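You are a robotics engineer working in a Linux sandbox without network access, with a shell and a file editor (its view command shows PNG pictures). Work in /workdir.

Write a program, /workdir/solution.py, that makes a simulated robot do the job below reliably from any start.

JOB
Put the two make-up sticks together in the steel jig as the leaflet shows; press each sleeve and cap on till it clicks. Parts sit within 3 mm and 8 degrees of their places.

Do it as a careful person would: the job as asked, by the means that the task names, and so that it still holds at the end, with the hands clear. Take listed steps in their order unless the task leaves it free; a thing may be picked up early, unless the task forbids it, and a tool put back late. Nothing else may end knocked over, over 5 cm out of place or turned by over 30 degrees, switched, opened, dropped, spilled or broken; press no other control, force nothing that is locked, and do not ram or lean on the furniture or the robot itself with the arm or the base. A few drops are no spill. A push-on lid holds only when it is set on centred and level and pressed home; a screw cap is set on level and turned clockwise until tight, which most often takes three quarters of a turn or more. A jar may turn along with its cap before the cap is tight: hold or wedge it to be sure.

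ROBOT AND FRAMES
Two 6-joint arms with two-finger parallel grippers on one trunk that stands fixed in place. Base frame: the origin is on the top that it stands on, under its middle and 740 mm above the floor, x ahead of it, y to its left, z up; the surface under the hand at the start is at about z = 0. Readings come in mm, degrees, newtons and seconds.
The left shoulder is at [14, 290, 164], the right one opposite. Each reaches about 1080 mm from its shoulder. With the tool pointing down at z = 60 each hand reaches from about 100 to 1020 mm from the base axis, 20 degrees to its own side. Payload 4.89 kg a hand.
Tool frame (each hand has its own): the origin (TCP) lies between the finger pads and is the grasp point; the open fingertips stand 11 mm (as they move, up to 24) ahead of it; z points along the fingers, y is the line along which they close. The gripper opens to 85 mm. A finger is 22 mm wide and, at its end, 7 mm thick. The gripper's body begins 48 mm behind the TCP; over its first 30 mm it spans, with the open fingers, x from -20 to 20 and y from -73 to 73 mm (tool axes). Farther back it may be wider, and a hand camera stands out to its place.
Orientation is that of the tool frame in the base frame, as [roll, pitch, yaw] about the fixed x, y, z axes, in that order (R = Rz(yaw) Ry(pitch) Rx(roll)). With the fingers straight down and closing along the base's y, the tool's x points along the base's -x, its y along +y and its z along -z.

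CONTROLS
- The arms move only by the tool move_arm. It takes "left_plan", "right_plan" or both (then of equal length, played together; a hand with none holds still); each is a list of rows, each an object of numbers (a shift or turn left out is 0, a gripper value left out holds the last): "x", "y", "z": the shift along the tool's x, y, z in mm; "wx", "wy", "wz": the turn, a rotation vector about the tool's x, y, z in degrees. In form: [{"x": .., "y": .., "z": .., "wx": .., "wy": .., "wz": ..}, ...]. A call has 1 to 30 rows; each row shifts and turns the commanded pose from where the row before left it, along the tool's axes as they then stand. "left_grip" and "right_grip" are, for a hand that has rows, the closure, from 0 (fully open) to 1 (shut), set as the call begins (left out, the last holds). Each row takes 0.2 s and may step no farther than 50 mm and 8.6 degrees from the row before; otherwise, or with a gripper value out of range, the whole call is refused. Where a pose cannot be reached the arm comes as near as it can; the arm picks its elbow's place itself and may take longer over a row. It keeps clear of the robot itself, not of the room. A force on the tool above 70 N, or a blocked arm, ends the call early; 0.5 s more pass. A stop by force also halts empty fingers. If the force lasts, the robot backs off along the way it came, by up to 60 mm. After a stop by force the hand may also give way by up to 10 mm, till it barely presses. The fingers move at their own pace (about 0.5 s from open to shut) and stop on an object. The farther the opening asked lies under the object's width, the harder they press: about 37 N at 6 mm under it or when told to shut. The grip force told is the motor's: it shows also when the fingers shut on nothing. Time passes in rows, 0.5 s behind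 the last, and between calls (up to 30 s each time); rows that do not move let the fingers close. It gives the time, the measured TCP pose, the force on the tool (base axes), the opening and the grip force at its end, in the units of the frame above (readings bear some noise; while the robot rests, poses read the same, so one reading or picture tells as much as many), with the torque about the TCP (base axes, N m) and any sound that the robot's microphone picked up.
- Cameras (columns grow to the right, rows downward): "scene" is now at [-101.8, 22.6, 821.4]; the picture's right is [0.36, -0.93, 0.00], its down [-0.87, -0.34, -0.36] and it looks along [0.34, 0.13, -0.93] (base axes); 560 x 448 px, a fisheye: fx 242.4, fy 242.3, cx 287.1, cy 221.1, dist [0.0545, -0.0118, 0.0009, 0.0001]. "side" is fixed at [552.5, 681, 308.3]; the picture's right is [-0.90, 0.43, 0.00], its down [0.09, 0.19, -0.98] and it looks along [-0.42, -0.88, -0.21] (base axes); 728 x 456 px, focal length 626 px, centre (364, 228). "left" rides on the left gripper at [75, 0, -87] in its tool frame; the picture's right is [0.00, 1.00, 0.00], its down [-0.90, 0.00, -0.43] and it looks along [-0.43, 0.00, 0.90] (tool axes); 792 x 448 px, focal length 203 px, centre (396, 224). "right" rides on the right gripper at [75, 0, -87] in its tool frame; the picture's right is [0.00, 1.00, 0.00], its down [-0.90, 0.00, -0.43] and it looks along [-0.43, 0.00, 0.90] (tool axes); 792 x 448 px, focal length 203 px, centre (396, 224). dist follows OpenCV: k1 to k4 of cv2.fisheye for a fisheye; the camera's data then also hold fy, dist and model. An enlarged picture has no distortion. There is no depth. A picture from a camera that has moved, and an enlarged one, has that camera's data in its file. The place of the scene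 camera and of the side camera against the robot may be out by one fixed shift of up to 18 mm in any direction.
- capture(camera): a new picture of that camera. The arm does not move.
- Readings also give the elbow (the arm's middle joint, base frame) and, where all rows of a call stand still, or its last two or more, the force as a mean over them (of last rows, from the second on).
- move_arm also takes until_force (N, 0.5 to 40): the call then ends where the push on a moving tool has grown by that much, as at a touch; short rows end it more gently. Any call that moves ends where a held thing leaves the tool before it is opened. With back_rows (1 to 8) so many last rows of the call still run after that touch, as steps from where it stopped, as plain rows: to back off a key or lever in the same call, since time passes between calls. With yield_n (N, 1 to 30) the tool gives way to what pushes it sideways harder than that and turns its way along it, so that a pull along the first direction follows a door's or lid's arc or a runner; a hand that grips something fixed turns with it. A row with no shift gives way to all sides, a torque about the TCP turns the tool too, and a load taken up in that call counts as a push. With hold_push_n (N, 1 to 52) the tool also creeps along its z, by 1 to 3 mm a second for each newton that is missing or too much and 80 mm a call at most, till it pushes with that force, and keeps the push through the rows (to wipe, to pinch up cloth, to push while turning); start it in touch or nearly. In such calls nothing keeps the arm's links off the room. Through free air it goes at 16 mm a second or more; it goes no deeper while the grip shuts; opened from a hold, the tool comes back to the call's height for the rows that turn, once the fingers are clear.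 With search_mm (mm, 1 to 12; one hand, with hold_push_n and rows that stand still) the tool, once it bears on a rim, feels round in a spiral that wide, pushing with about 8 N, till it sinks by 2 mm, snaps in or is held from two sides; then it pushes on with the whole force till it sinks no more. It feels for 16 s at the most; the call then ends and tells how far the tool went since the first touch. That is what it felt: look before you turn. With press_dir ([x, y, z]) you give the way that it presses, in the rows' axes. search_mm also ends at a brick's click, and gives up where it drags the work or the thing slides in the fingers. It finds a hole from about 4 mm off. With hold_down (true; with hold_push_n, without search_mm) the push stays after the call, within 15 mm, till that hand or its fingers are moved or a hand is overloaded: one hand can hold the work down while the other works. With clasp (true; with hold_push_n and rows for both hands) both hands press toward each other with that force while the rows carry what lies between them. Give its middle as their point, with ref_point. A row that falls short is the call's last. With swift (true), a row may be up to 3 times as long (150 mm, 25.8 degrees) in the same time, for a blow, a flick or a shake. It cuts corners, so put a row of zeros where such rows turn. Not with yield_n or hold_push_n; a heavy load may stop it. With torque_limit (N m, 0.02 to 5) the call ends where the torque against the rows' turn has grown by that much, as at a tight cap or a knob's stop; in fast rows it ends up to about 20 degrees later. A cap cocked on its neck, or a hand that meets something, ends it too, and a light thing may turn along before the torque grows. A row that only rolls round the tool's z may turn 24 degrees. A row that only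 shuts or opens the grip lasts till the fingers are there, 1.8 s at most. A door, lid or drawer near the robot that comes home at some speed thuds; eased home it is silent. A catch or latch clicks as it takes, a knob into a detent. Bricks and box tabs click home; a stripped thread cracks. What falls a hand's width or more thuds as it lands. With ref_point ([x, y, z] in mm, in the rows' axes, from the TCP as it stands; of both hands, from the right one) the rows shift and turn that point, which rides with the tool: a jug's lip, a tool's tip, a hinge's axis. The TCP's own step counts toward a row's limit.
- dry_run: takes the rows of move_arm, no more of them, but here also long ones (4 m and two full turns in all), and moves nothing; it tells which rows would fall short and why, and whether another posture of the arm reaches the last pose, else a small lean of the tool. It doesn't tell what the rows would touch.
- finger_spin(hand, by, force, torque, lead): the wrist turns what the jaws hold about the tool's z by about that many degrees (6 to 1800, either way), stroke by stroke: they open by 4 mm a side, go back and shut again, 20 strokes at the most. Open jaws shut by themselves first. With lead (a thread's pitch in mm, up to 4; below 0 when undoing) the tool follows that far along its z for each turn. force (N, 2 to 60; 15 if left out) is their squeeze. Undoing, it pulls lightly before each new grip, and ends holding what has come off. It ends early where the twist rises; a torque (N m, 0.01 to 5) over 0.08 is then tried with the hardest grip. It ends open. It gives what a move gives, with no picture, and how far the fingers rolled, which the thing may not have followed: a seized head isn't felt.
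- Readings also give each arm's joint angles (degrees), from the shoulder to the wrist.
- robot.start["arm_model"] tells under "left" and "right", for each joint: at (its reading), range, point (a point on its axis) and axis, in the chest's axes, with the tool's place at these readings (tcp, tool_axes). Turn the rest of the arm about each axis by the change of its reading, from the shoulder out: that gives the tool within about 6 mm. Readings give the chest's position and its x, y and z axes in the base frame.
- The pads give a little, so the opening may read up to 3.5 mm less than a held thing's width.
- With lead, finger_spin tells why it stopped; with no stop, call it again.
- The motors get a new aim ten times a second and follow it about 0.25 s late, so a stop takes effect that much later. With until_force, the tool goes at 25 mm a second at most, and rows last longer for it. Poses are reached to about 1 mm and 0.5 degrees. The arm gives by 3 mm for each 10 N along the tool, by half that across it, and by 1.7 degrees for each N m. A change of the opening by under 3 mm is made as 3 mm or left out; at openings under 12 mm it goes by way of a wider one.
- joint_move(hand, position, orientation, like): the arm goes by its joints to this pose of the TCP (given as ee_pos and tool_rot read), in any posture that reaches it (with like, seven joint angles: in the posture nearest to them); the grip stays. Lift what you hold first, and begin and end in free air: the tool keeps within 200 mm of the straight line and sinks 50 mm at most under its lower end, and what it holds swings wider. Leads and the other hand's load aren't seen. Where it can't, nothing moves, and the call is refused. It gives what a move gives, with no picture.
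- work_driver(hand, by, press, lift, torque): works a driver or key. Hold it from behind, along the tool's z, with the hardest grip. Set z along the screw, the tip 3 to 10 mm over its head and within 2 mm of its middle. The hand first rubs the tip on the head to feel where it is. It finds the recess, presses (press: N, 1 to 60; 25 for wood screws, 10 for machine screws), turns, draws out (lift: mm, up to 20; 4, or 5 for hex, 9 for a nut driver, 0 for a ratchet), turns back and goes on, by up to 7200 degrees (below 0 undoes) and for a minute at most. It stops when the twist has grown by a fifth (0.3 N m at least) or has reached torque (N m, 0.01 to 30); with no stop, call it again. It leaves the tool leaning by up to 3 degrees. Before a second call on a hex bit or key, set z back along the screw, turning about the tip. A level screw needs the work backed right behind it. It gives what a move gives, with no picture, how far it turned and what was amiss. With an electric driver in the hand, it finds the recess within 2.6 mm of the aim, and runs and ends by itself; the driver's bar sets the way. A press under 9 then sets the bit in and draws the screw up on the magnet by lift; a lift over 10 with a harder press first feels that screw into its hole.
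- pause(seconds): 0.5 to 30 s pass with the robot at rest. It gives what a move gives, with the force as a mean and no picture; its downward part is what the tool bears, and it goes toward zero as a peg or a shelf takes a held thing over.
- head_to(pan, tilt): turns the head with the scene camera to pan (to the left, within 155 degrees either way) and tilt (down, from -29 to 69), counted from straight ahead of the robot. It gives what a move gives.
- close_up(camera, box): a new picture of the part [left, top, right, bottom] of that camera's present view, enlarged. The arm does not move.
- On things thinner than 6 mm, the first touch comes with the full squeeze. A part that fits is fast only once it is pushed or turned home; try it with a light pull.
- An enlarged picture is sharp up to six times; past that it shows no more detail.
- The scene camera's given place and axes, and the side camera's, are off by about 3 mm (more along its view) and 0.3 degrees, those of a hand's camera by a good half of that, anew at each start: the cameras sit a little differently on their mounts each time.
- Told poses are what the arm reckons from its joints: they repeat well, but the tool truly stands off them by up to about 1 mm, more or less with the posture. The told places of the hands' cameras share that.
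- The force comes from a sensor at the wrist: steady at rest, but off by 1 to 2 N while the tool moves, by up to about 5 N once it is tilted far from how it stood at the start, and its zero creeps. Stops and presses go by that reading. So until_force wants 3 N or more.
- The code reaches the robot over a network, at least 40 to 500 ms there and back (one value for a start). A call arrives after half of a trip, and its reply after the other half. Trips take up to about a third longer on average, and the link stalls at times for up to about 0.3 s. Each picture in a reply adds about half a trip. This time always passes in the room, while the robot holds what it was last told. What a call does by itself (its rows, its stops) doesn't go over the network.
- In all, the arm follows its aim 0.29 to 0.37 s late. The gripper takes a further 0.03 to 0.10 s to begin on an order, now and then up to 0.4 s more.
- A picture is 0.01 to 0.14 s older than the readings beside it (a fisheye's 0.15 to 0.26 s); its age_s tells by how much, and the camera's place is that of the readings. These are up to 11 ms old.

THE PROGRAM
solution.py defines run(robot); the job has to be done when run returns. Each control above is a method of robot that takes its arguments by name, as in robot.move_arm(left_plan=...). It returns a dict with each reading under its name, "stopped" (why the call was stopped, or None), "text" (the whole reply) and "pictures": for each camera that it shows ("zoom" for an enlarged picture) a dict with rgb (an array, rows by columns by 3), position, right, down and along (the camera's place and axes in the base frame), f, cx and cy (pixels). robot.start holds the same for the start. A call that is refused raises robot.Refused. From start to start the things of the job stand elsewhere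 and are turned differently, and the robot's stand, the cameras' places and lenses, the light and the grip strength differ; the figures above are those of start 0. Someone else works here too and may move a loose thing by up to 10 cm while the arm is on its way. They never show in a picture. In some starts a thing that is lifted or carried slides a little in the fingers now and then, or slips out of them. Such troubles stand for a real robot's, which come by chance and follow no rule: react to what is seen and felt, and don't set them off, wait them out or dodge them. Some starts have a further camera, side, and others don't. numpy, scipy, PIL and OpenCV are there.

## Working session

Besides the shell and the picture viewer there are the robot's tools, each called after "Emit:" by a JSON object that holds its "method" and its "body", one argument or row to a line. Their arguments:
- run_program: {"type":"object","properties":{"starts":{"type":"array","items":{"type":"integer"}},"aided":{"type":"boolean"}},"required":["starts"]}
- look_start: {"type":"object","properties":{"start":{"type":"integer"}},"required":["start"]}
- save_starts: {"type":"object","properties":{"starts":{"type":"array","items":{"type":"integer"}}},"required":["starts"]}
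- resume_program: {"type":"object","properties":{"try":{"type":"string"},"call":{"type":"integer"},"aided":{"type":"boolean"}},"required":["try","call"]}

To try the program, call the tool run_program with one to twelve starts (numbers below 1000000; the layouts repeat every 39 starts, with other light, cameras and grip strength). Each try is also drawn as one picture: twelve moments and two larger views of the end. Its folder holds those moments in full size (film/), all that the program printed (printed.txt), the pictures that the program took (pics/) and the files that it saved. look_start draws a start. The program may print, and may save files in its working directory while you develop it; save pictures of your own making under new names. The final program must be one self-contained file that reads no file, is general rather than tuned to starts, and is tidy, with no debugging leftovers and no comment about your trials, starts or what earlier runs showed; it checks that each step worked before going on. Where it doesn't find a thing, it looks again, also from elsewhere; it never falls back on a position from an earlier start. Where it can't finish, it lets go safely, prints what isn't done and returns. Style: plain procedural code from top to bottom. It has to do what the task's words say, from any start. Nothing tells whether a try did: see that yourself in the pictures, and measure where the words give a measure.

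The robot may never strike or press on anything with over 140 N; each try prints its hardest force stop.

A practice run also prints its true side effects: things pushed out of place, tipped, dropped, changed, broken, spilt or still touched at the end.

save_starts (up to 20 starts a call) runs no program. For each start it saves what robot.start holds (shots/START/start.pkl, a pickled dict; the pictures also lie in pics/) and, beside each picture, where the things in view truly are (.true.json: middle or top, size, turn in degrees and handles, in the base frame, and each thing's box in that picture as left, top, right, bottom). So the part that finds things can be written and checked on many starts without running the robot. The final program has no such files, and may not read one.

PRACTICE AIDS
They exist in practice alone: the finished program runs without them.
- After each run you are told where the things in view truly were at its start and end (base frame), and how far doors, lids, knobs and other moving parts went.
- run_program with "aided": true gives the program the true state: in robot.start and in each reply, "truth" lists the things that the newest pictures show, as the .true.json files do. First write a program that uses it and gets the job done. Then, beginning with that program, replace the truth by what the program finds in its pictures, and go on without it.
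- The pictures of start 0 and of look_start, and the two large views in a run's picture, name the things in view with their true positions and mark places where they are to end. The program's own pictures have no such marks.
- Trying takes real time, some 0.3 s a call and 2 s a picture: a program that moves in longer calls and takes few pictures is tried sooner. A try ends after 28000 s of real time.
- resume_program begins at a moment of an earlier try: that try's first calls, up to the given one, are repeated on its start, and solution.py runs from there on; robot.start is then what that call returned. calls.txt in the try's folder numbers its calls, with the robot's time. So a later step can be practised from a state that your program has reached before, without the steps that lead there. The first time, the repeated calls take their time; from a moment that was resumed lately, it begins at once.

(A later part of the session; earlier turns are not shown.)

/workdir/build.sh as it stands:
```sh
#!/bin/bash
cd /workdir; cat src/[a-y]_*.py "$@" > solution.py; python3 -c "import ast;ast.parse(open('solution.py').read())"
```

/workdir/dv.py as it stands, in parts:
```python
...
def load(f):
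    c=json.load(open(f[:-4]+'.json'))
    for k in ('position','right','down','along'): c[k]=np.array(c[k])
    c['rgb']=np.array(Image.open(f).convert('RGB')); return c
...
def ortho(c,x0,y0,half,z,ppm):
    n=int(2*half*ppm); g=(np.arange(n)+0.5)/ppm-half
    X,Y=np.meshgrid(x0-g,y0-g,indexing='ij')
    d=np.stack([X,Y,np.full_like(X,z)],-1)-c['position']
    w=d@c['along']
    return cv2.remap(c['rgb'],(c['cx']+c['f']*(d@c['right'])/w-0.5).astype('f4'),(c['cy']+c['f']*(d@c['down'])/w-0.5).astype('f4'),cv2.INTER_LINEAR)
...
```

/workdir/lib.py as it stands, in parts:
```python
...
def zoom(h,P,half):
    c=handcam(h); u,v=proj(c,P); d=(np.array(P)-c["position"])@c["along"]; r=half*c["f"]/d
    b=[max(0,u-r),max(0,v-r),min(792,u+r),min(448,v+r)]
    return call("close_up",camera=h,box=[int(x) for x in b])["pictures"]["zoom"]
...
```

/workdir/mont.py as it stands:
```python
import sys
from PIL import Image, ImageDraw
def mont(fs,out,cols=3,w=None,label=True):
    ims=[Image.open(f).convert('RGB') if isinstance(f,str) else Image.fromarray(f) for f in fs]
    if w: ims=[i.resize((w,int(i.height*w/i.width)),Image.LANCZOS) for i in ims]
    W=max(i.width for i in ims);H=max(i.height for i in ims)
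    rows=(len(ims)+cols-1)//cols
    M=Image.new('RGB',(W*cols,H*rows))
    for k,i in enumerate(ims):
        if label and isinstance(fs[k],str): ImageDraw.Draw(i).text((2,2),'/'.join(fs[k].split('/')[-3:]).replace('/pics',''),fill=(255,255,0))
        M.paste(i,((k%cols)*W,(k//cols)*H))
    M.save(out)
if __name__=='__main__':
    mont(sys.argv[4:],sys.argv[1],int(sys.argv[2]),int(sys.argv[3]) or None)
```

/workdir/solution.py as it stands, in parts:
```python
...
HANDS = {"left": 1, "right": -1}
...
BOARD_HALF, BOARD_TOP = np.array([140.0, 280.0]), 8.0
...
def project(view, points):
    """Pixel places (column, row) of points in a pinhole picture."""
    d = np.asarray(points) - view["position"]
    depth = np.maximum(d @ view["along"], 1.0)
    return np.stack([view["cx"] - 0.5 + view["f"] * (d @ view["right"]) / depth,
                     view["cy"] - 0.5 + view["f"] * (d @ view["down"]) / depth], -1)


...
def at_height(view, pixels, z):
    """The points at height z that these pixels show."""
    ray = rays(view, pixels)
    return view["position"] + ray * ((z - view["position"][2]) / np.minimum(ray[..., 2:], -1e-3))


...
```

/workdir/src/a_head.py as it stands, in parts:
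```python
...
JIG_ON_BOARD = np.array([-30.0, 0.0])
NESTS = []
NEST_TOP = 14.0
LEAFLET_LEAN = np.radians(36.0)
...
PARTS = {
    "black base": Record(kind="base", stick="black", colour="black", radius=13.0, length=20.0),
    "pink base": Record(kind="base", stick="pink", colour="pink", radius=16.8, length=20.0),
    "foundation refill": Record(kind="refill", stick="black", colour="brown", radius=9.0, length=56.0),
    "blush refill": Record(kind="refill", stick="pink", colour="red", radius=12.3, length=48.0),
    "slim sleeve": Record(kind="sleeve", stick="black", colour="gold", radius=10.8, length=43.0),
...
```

View /workdir/pics/m.png

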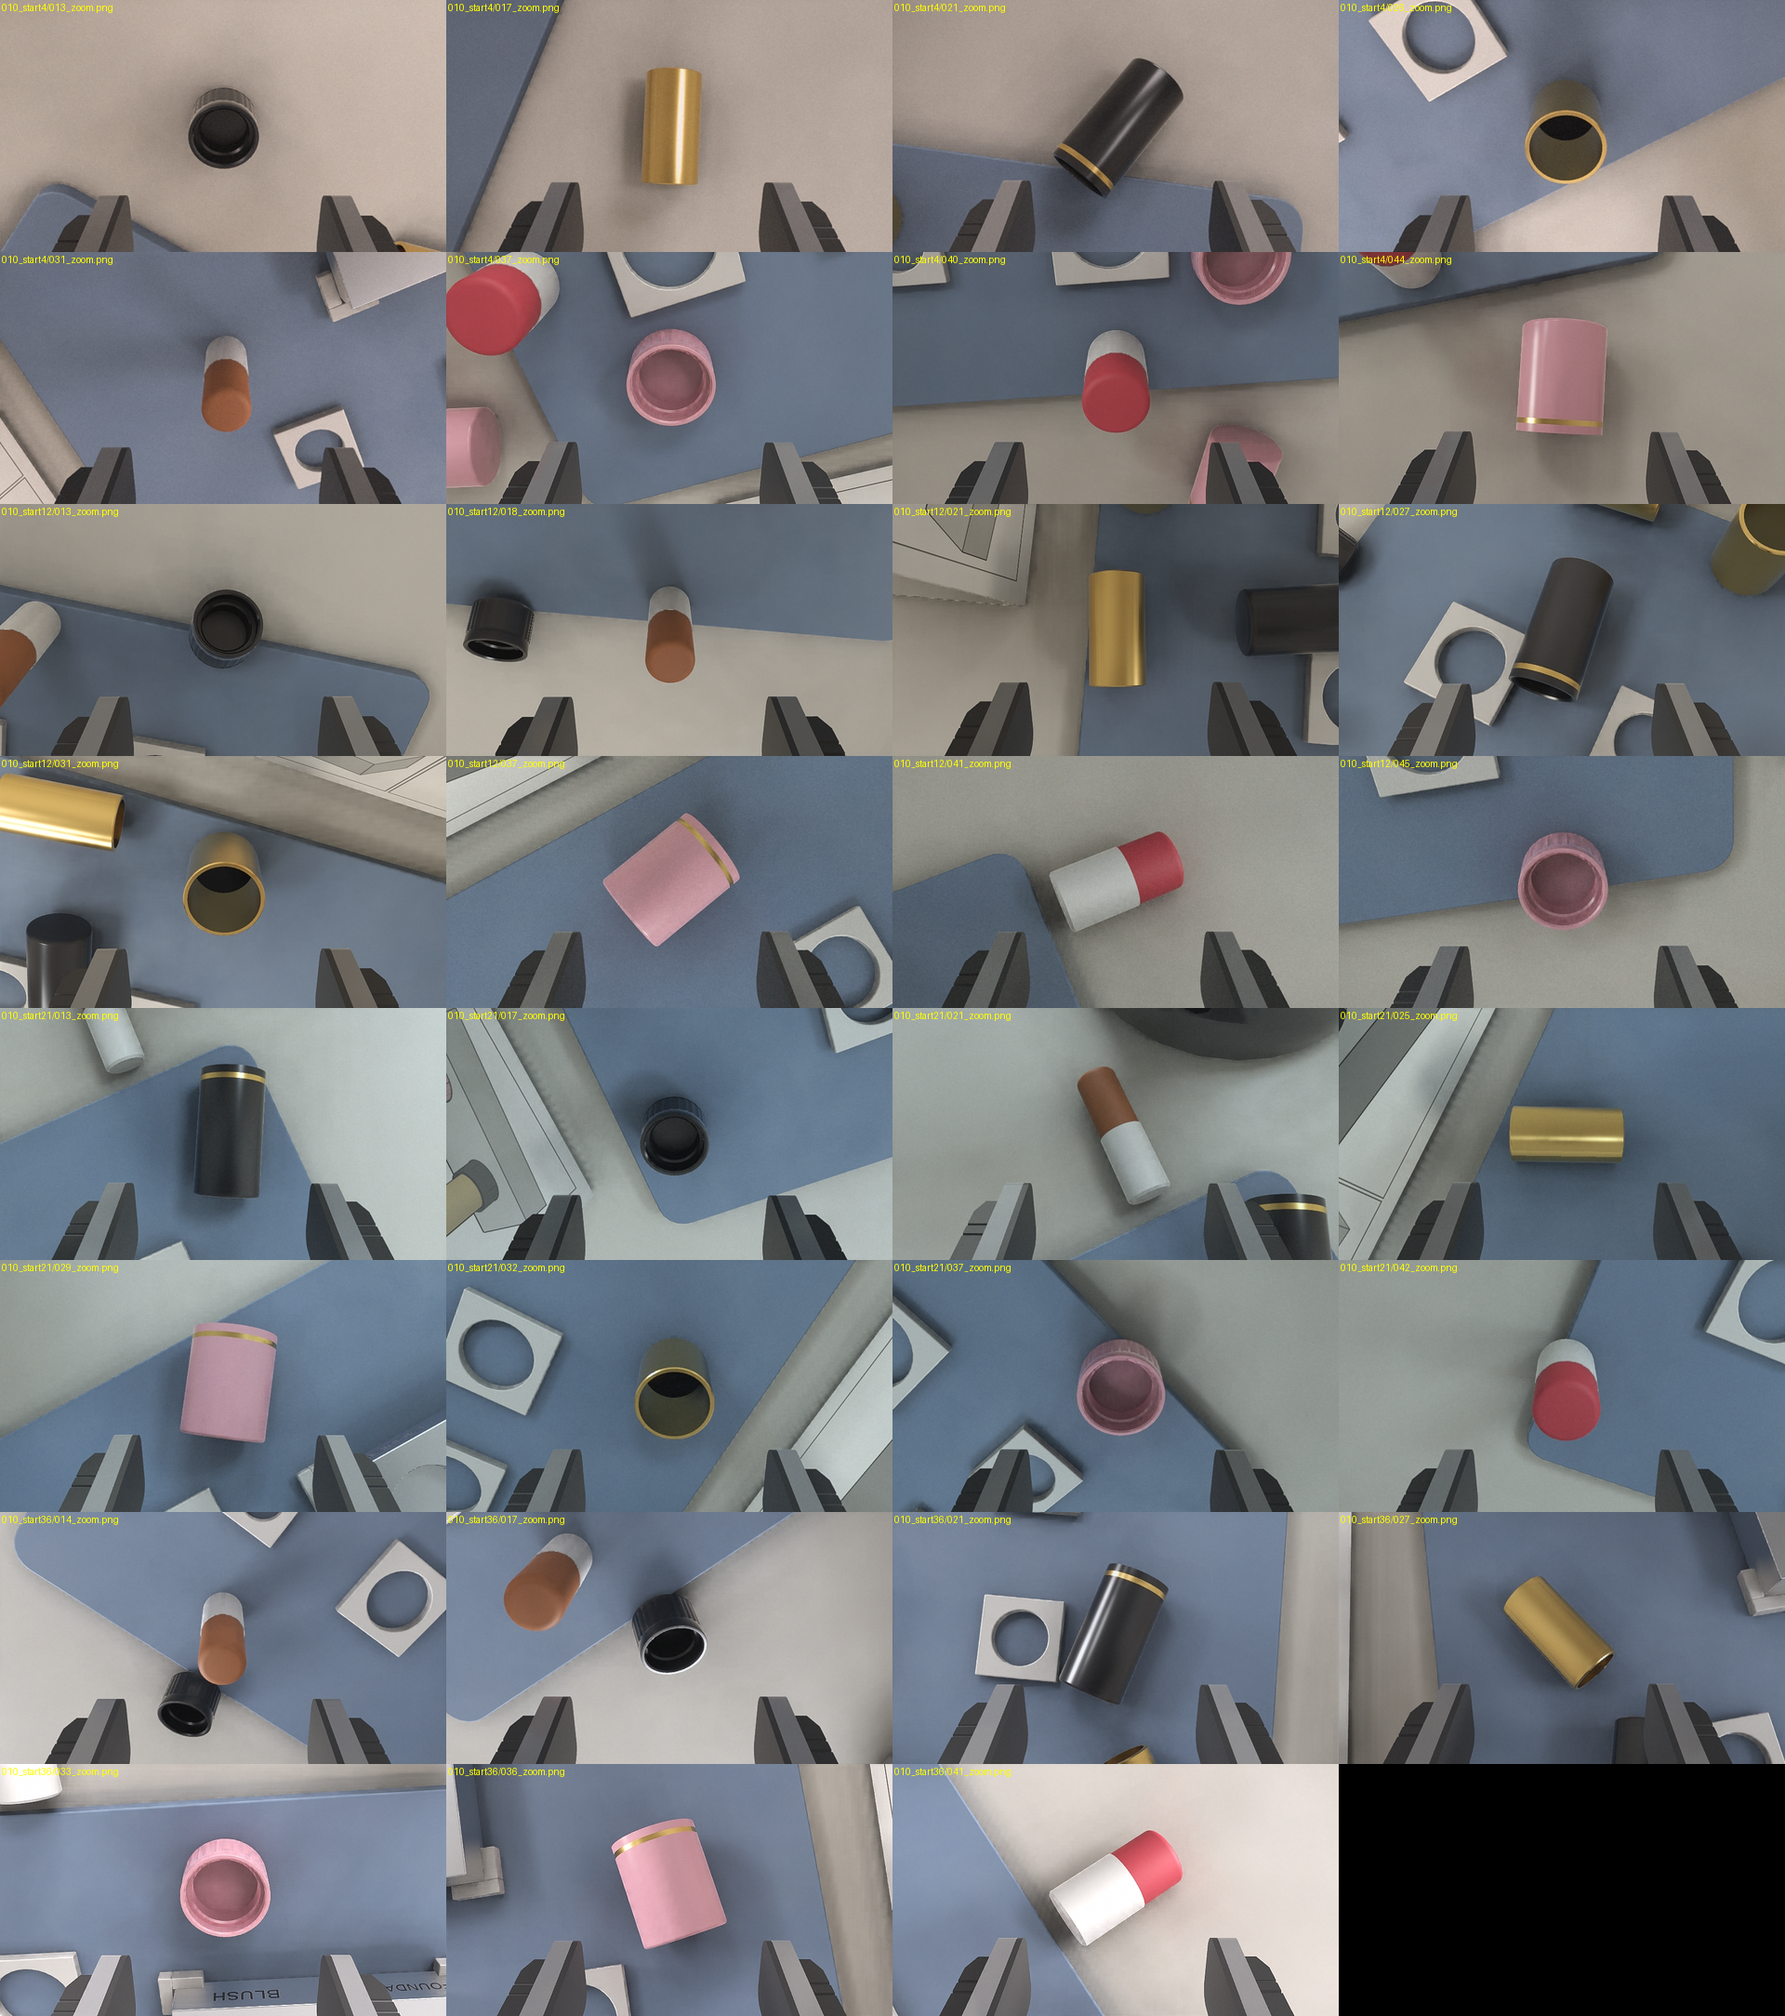

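```bash
cd /workdir; cat > src/d_board.py <<'EOF'


# ---------------------------------------------------------------- the board

BOARD_COLOUR = np.array([102.0, 124.0, 153.0])


def sample(image, pixels):
    """The image's values at pixel places; beyond its border, those at the border."""
    places = np.asarray(pixels, np.float32).reshape(-1, np.shape(pixels)[-2], 2)
    values = cv2.remap(image, places, None, cv2.INTER_LINEAR, borderMode=cv2.BORDER_REPLICATE)
    return values.reshape(np.shape(pixels)[:-1] + image.shape[2:])


def board_in(view):
    """The blue board in a wide picture: its middle, its turn and its colour; None if it is not seen whole."""
    rgb = cv2.GaussianBlur(view["rgb"].astype(np.float32), (0, 0), 0.7) + 1
    blueness = np.log(rgb[..., 2] / rgb[..., 0])
    middle = np.median(blueness[:250])
    labels, count = ndimage.label(blueness > middle + 0.25)
    for label in 1 + np.argsort(-np.bincount(labels.ravel(), minlength=count + 1)[1:])[:4]:
        pixels = np.argwhere(labels == label)[:, ::-1]
        corners = cv2.boxPoints(cv2.minAreaRect(at_height(view, pixels, BOARD_TOP)[:, :2].astype(np.float32)))
        short, long = sorted((corners[1] - corners[0], corners[2] - corners[1]), key=np.linalg.norm)
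        if np.abs(np.array([np.linalg.norm(short), np.linalg.norm(long)]) - 2 * BOARD_HALF).max() < 25:
            return corners.mean(0), np.arctan(-long[0] / long[1]), np.median(rgb[labels == label], 0)
    return None
EOF
./build.sh; cat > t1.py <<'EOF'
from solution import *
import dv,glob
for d in sorted(glob.glob('runs/010_*')):
    for f in sorted(glob.glob(d+'/pics/00[1-9]_left.png')+glob.glob(d+'/pics/00[1-9]_right.png')):
        v=dv.load(f); r=board_in(v)
        print(f[5:], None if r is None else (r[0].round(1),round(np.degrees(r[1]),2),r[2].round(0)))
for d in ['runs/010_start4','runs/010_start36']:
    for f in sorted(glob.glob(d+'/pics/*zoom.png')):
        v=dv.load(f); rgb=v['rgb'].astype(float)+1; m=np.log(rgb[...,2]/rgb[...,0])>0.2
        print(f[5:], round(m.mean(),2), np.median(rgb[m],0), np.median(rgb[~m],0))
EOF
python3 t1.py
```

```text
010_start12/pics/006_left.png (array([312.4,  42.7], dtype=float32), np.float32(0.08), array([ 84.,  94., 106.], dtype=float32))
010_start12/pics/007_right.png (array([312.6,  43.8], dtype=float32), np.float32(0.09), array([ 99., 115., 134.], dtype=float32))
010_start14/pics/006_left.png (array([314.5,  -4.6], dtype=float32), np.float32(0.59), array([73., 82., 93.], dtype=float32))
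010_start14/pics/007_right.png (array([315.9,  -5.4], dtype=float32), np.float32(0.13), array([ 95., 103., 116.], dtype=float32))
010_start19/pics/006_left.png (array([213.2,  45.7], dtype=float32), np.float32(0.06), array([ 81.,  93., 106.], dtype=float32))
010_start19/pics/007_right.png (array([218.4,  47.5], dtype=float32), np.float32(0.08), array([ 98., 110., 126.], dtype=float32))
010_start2/pics/006_left.png (array([265.3,  44.8], dtype=float32), np.float32(0.07), array([ 96., 107., 122.], dtype=float32))
010_start2/pics/007_right.png (array([268.6,  46.8], dtype=float32), np.float32(0.04), array([ 95., 107., 122.], dtype=float32))
010_start21/pics/006_left.png (array([317.8, 101.7], dtype=float32), np.float32(-0.23), array([ 77.,  95., 113.], dtype=float32))
010_start21/pics/007_right.png (array([313.5,  93.8], dtype=float32), np.float32(-0.14), array([106., 123., 140.], dtype=float32))
010_start22/pics/006_left.png (array([265.6, -52.8], dtype=float32), np.float32(-0.04), array([ 94., 104., 114.], dtype=float32))
010_start22/pics/007_right.png (array([263.2, -54. ], dtype=float32), np.float32(-0.13), array([110., 119., 129.], dtype=float32))
010_start27/pics/006_left.png (array([263.4,  -4. ], dtype=float32), np.float32(-0.03), array([ 93., 103., 116.], dtype=float32))
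010_start27/pics/007_right.png (array([266.8,  -6.2], dtype=float32), np.float32(-0.08), array([128., 140., 153.], dtype=float32))
010_start30/pics/006_left.png (array([266.1, -55. ], dtype=float32), np.float32(0.08), array([ 88., 101., 114.], dtype=float32))
010_start30/pics/007_right.png (array([265.9, -60.4], dtype=float32), np.float32(0.09), array([ 88., 101., 115.], dtype=float32))
010_start36/pics/006_left.png (array([ 313.8, -103.1], dtype=float32), np.float32(0.01), array([ 93., 105., 125.], dtype=float32))
010_start36/pics/007_right.png (array([ 309.4, -102.7], dtype=float32), np.float32(0.11), array([115., 128., 149.], dtype=float32))
010_start4/pics/006_left.png (array([ 313.8, -104.6], dtype=float32), np.float32(0.07), array([102., 108., 124.], dtype=float32))
010_start4/pics/007_right.png (array([ 314.4, -103.4], dtype=float32), np.float32(0.06), array([ 93., 103., 118.], dtype=float32))
010_start4/pics/008_zoom.png 0.07 [113. 121. 140.] [186. 170. 159.]
010_start4/pics/009_zoom.png 0.25 [105. 117. 134.] [169. 162. 152.]
010_start4/pics/013_zoom.png 0.0 [104. 111. 128.] [180. 164. 152.]
010_start4/pics/017_zoom.png 0.01 [ 97. 103. 119.] [167. 152. 142.]
010_start4/pics/021_zoom.png 0.07 [ 96. 103. 119.] [162. 149. 140.]
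010_start4/pics/026_zoom.png 0.03 [115. 123. 141.] [128. 134. 143.]
010_start4/pics/031_zoom.png 0.08 [108. 115. 132.] [114. 118. 133.]
010_start4/pics/037_zoom.png 0.55 [103. 115. 132.] [143. 115. 112.]
010_start4/pics/040_zoom.png 0.42 [ 86.  95. 109.] [138. 121. 114.]
010_start4/pics/044_zoom.png 0.06 [ 92. 101. 114.] [148. 134. 126.]
010_start36/pics/008_zoom.png 0.24 [105. 119. 140.] [186. 181. 176.]
010_start36/pics/009_zoom.png 0.25 [128. 142. 166.] [207. 198. 191.]
010_start36/pics/014_zoom.png 0.55 [107. 121. 143.] [185. 182. 179.]
010_start36/pics/017_zoom.png 0.3 [117. 131. 152.] [177. 174. 170.]
010_start36/pics/021_zoom.png 0.65 [110. 124. 145.] [146. 144. 144.]
010_start36/pics/027_zoom.png 0.61 [ 92. 104. 123.] [124. 118. 107.]
010_start36/pics/033_zoom.png 0.65 [124. 136. 160.] [173. 163. 163.]
010_start36/pics/036_zoom.png 0.61 [110. 121. 141.] [162. 147. 147.]
010_start36/pics/041_zoom.png 0.24 [127. 141. 165.] [223. 212. 205.]
```

```bash
cd /workdir; sed -i 's/middle + 0.25/middle + 0.17/' src/d_board.py; ./build.sh; python3 t1.py | head -20 | cut -c1-90; cat > t2.py <<'EOF'
from solution import *
import dv,glob,json
from mont import mont
# ortho of board from survey pictures to measure nests
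ims=[]
for s in (4,12,21,36):
    d=f'runs/010_start{s}'
    for k,h in enumerate(HANDS):
        w=dv.load(glob.glob(d+f'/pics/00[1-9]_{h}.png')[0]); b=board_in(w)
        v=dv.load(sorted(glob.glob(d+'/pics/*zoom.png'))[k])
        o=dv.ortho(v,b[0][0],b[0][1],300,14,2.0)[300:900]
        g=o.astype(float)+1; m=(np.log(g[...,2]/g[...,0])<np.log(b[2][2]/b[2][0])-0.13)&(g.mean(2)>b[2].mean()*1.2)
        lab,n=ndimage.label(ndimage.binary_fill_holes(m&(np.abs(np.arange(1200)-600)<540)[None]&(np.abs(np.arange(600)-300)<260)[:,None]))
        out=[]
        for sl in ndimage.find_objects(lab):
            hh,ww=sl[0].stop-sl[0].start,sl[1].stop-sl[1].start
            if 50<hh<110 and abs(hh-ww)<10: out.append((150-(sl[0].start+sl[0].stop)/4,300-(sl[1].start+sl[1].stop)/4,(hh+ww)/8))
        print(s,h,[tuple(np.round(o,1).tolist()) for o in sorted(out,key=lambda o:(round(o[0]/40),o[1]))])
        ims.append(o)
mont(ims[:4],'pics/m.png',2,900)
EOF
python3 t2.py
```

```text
010_start12/pics/006_left.png (array([313.1,  42.4], dtype=float32), np.float32(0.05), arr
010_start12/pics/007_right.png (array([313.2,  44.5], dtype=float32), np.float32(0.09), ar
010_start14/pics/006_left.png (array([315.4,  -4.9], dtype=float32), np.float32(0.13), arr
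010_start14/pics/007_right.png (array([314.8,  -5.3], dtype=float32), np.float32(0.12), ar
010_start19/pics/006_left.png (array([213.7,  46. ], dtype=float32), np.float32(0.06), arr
010_start19/pics/007_right.png (array([218.9,  48.1], dtype=float32), np.float32(0.08), ar
010_start2/pics/006_left.png (array([265. ,  44.8], dtype=float32), np.float32(-0.02), arr
010_start2/pics/007_right.png (array([266.5,  46.4], dtype=float32), np.float32(0.05), arr
010_start21/pics/006_left.png (array([318.7, 101.9], dtype=float32), np.float32(-0.16), ar
010_start21/pics/007_right.png (array([314. ,  93.8], dtype=float32), np.float32(-0.14), a
010_start22/pics/006_left.png (array([266.1, -53. ], dtype=float32), np.float32(-0.04), ar
010_start22/pics/007_right.png (array([263.7, -53.8], dtype=float32), np.float32(-0.13), a
010_start27/pics/006_left.png (array([262.3,  -3.6], dtype=float32), np.float32(-0.02), ar
010_start27/pics/007_right.png (array([266.2,  -4.2], dtype=float32), np.float32(-0.08), a
010_start30/pics/006_left.png (array([266.7, -54.9], dtype=float32), np.float32(0.08), arr
010_start30/pics/007_right.png (array([266.5, -60.5], dtype=float32), np.float32(0.1), arr
010_start36/pics/006_left.png (array([ 310.4, -103.3], dtype=float32), np.float32(0.01), a
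010_start36/pics/007_right.png (array([ 309.9, -102.9], dtype=float32), np.float32(0.11), 
010_start4/pics/006_left.png (array([ 315.5, -104.7], dtype=float32), np.float32(0.06), ar
010_start4/pics/007_right.png (array([ 314.9, -103.5], dtype=float32), np.float32(0.06), a
4 left [(-55.0, -205.2, 19.4), (-55.0, -130.2, 23.9), (-55.0, 130.2, 20.1), (-54.8, 205.2, 16.0), (28.8, -258.5, 12.1), (29.8, -204.8, 24.2), (30.0, -130.0, 22.0), (30.0, 130.0, 18.2), (30.2, 205.5, 20.4)]
4 right [(-109.2, 114.0, 14.4), (-53.2, -204.5, 18.9), (-53.2, -130.0, 23.4), (-53.5, 129.8, 19.9), (-53.2, 204.5, 15.4), (31.2, -204.5, 23.4), (31.5, -130.0, 21.0), (31.8, 129.5, 17.6), (31.5, 204.5, 20.0), (82.0, -220.8, 17.6)]
12 left [(-53.8, -205.8, 19.0), (-53.8, -130.0, 23.6), (-54.2, 131.0, 19.9), (-54.2, 206.2, 15.2), (31.8, -205.0, 23.6), (31.5, -129.8, 21.4), (31.0, 131.2, 17.6), (30.8, 206.5, 19.6)]
12 right [(-52.8, -206.0, 18.9), (-53.0, -130.8, 23.1), (-53.8, 128.5, 19.6), (-54.0, 203.5, 15.0), (32.2, -205.8, 23.2), (31.8, -130.8, 21.2), (31.0, 128.5, 17.5), (31.0, 203.5, 19.8)]
21 left [(-55.8, -203.5, 18.9), (-55.5, -129.2, 23.4), (-54.2, 129.5, 19.9), (-54.5, 204.0, 15.5), (28.8, -204.0, 23.4), (28.8, -129.2, 21.5), (30.0, 129.0, 17.8), (30.2, 203.5, 20.1)]
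21 right [(-54.0, -204.2, 18.6), (-54.0, -129.2, 23.1), (-54.8, 130.2, 19.8), (-54.8, 205.2, 15.2), (30.8, -204.0, 23.4), (30.5, -129.0, 21.0), (30.0, 130.5, 17.5), (30.0, 205.2, 20.1)]
36 left [(-103.0, 184.8, 13.4), (-49.2, -202.5, 19.6), (-49.5, -128.0, 24.0), (-49.8, 129.8, 20.0), (-49.5, 204.5, 15.8), (34.8, -202.5, 24.1), (35.0, -128.0, 21.8), (34.8, 129.8, 17.8), (35.0, 204.5, 20.2)]
36 right [(-108.8, -37.2, 17.2), (-52.0, -205.2, 19.1), (-52.2, -130.5, 23.4), (-53.2, 129.8, 19.8), (-53.5, 204.8, 15.6), (33.0, -204.8, 23.6), (33.0, -130.0, 21.0), (31.5, 130.0, 17.5), (31.5, 204.8, 20.1)]
```

View /workdir/pics/m.png

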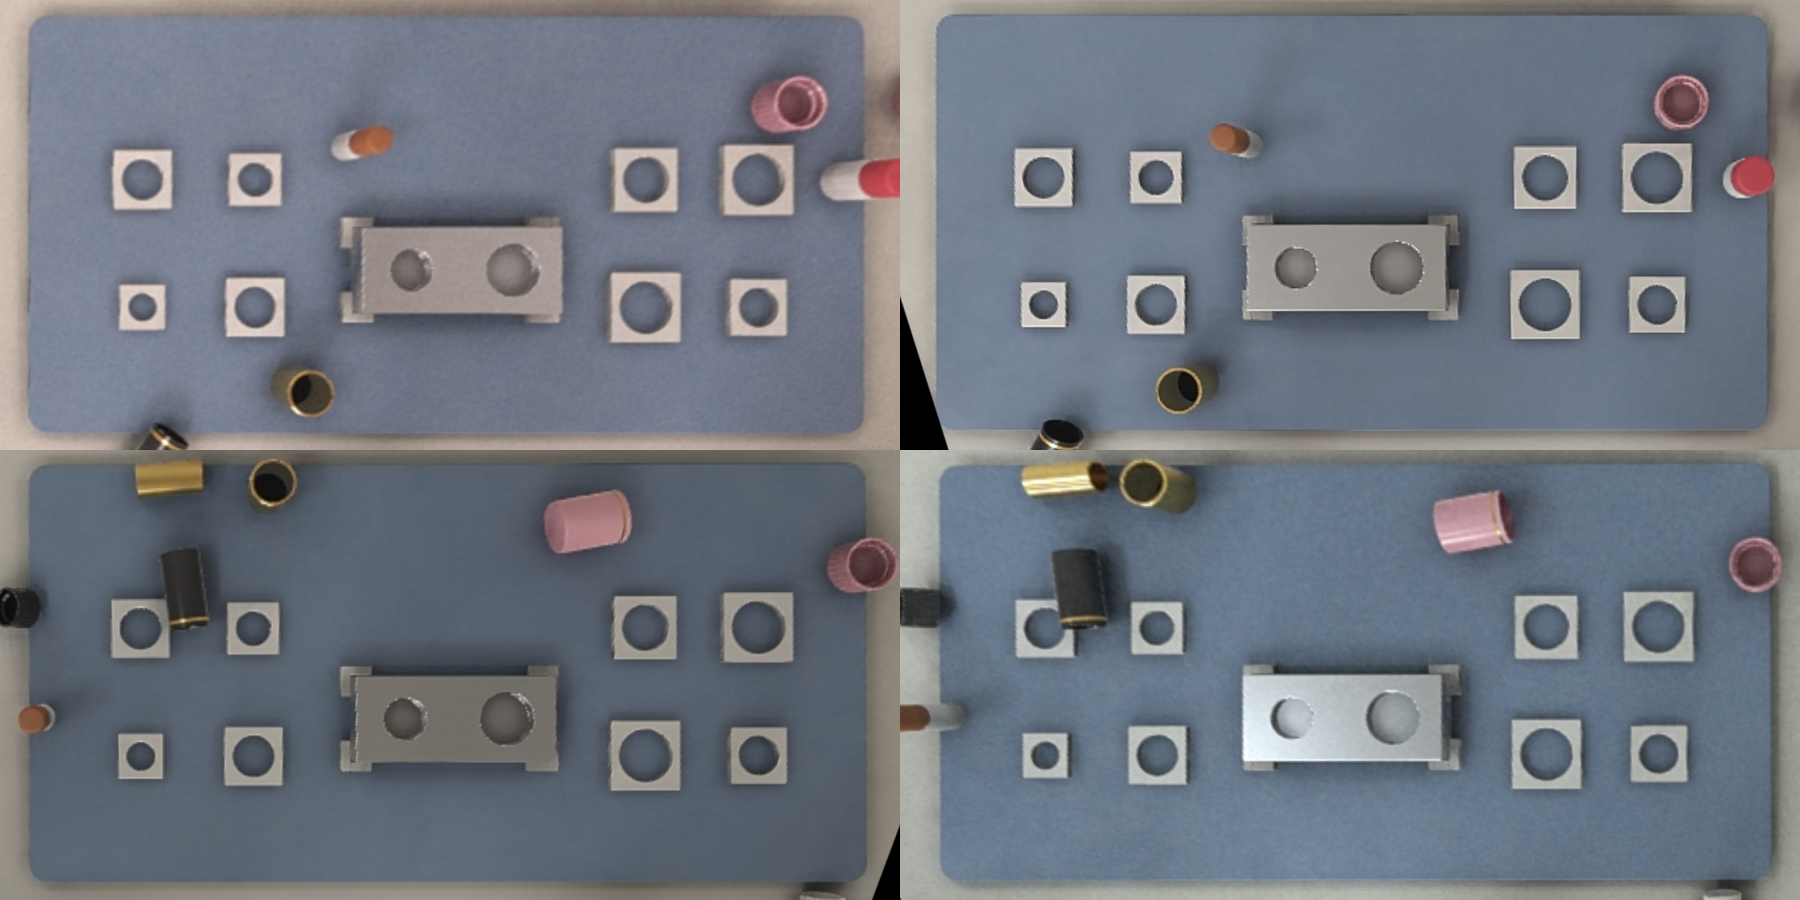

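```bash
cd /workdir; python3 - <<'EOF'
import re
s=open('src/a_head.py').read()
s=s.replace("NESTS = []\n","NESTS = [(-55, -205, 18.6), (-55, -130, 23.0), (-55, 130, 19.4), (-55, 205, 15.2),  # x, y, half width\n         (30, -205, 23.0), (30, -130, 21.0), (30, 130, 17.4), (30, 205, 19.6)]\n")
open('src/a_head.py','w').write(s)
s=open('src/d_board.py').read()
s=s.replace("np.array([102.0, 124.0, 153.0])","np.array([100.0, 114.0, 134.0])")
open('src/d_board.py','w').write(s)
EOF
./build.sh; cat > t3.py <<'EOF'
from solution import *
import dv,glob,json
from mont import mont
def shortname(n):
    for k in PARTS:
        a,b=k.split()
        if a in n and b in n: return k
S={}
for s in (4,12,21,36):
    d=f'runs/010_start{s}'; L=json.load(open(d+'/log.json')); T=L['T']
    col={h:board_in(dv.load(glob.glob(d+f'/pics/00[1-9]_{h}.png')[0]))[2] for h in HANDS}
    for e,f in zip(L['log'],sorted(glob.glob(d+'/pics/*zoom.png'))):
        v=dv.load(f); h=e[1] if e[0]=='survey' else e[2]
        rgb=cv2.GaussianBlur(v['rgb'].astype('f4'),(0,0),1.0)*(BOARD_COLOUR/col[h])+4
        if e[0]=='survey':
            S.setdefault('bg',[]).append(rgb[120:420:3,::3].reshape(-1,3)); continue
        c=np.array(T[e[0]]['centre']); uv=project(v,c); n=shortname(e[0])
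        r=0.7*PARTS[n].radius*v['f']/np.linalg.norm(c-v['position'])
        yy,xx=np.mgrid[:rgb.shape[0],:rgb.shape[1]]
        m=np.hypot(xx-uv[0],yy-uv[1])<r*(1.0 if PARTS[n].kind!='refill' else 2.5)
        S.setdefault(PARTS[n].colour,[]).append(rgb[m])
cols=dict(bg=(130,130,130),black=(255,255,255),pink=(255,120,255),gold=(255,255,0),red=(255,0,0),brown=(0,255,0))
A=np.zeros((700,800,3),'u1');B=A.copy()
for k in cols:
    x=np.concatenate(S[k]); x=x[np.random.permutation(len(x))[:(40000 if k=='bg' else 4000)]]
    a=np.log(x[:,0]/x[:,1]); b=np.log(x[:,1]/x[:,2]); l=x.mean(1)
    i=np.clip((a+0.3)*500,0,799).astype(int); j=np.clip(699-(b+0.4)*500,0,699).astype(int)
    A[j,i]=cols[k]
    B[np.clip(699-l*2.5,0,699).astype(int),np.clip((a+b+0.5)*400,0,799).astype(int)]=cols[k]
for t in np.arange(-0.2,1.3,0.2):
    cv2.putText(A,f'{t:.1f}',(int((t+0.3)*500),695),0,0.4,(0,255,255)); cv2.putText(A,f'{t:.1f}',(0,int(699-(t+0.4)*500)),0,0.4,(0,255,255))
    cv2.putText(B,f'{t:.1f}',(int((t+0.5)*400),695),0,0.4,(0,255,255))
for t in range(0,260,25): cv2.putText(B,str(t),(0,int(699-t*2.5)),0,0.4,(0,255,255))
mont([A,B],'pics/m.png',2)
EOF
python3 t3.py
```

```text
(no output)
```

View /workdir/pics/m.png

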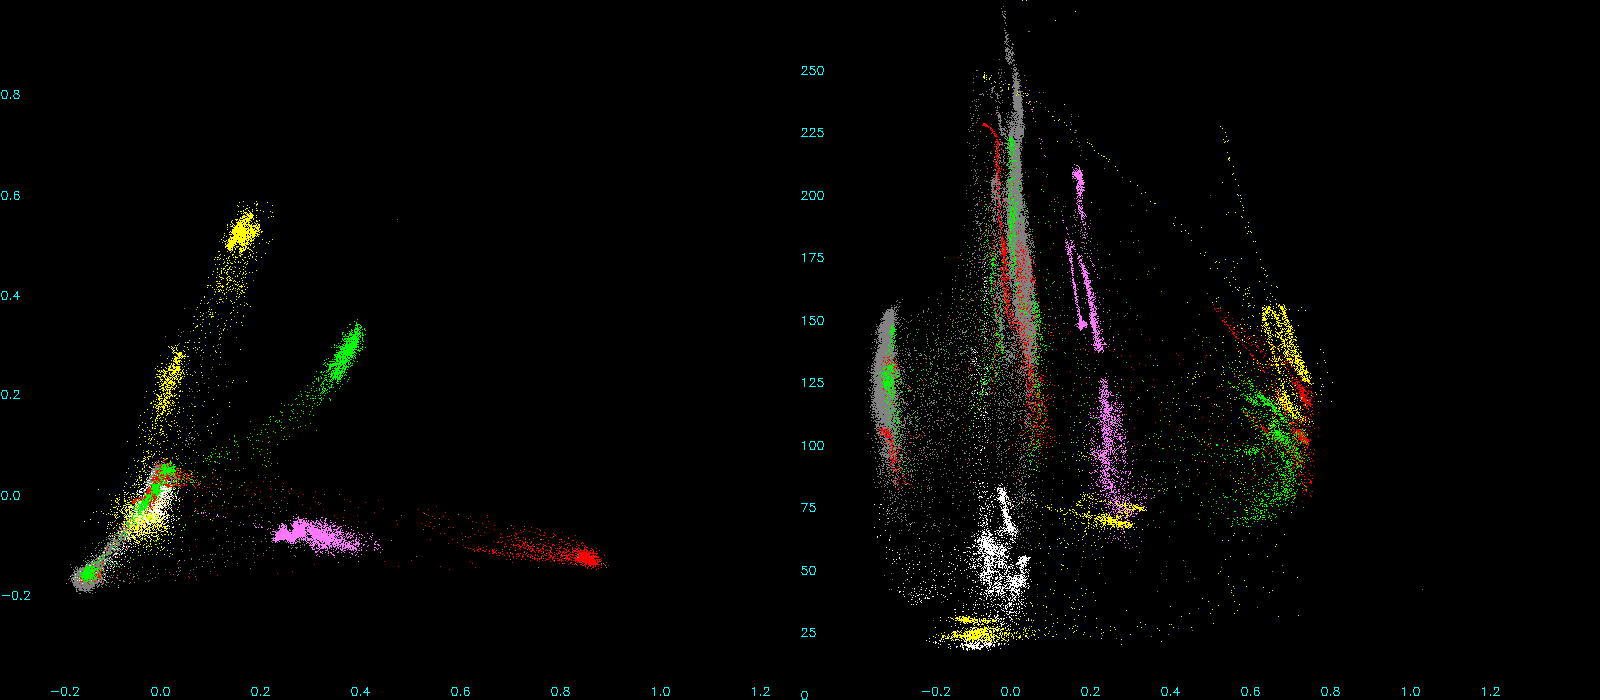

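```bash
cd /workdir; ls runs/007_start0/pics | grep png; python3 mont.py pics/m.png 3 600 $(ls runs/007_start0/pics/*zoom.png | head -12)
```

```text
000_left.png
000_right.png
000_scene.png
000_side.png
012_zoom.png
017_side.png
028_side.png
029_zoom.png
039_zoom.png
044_side.png
055_side.png
056_zoom.png
067_zoom.png
072_side.png
080_side.png
083_side.png
084_zoom.png
```

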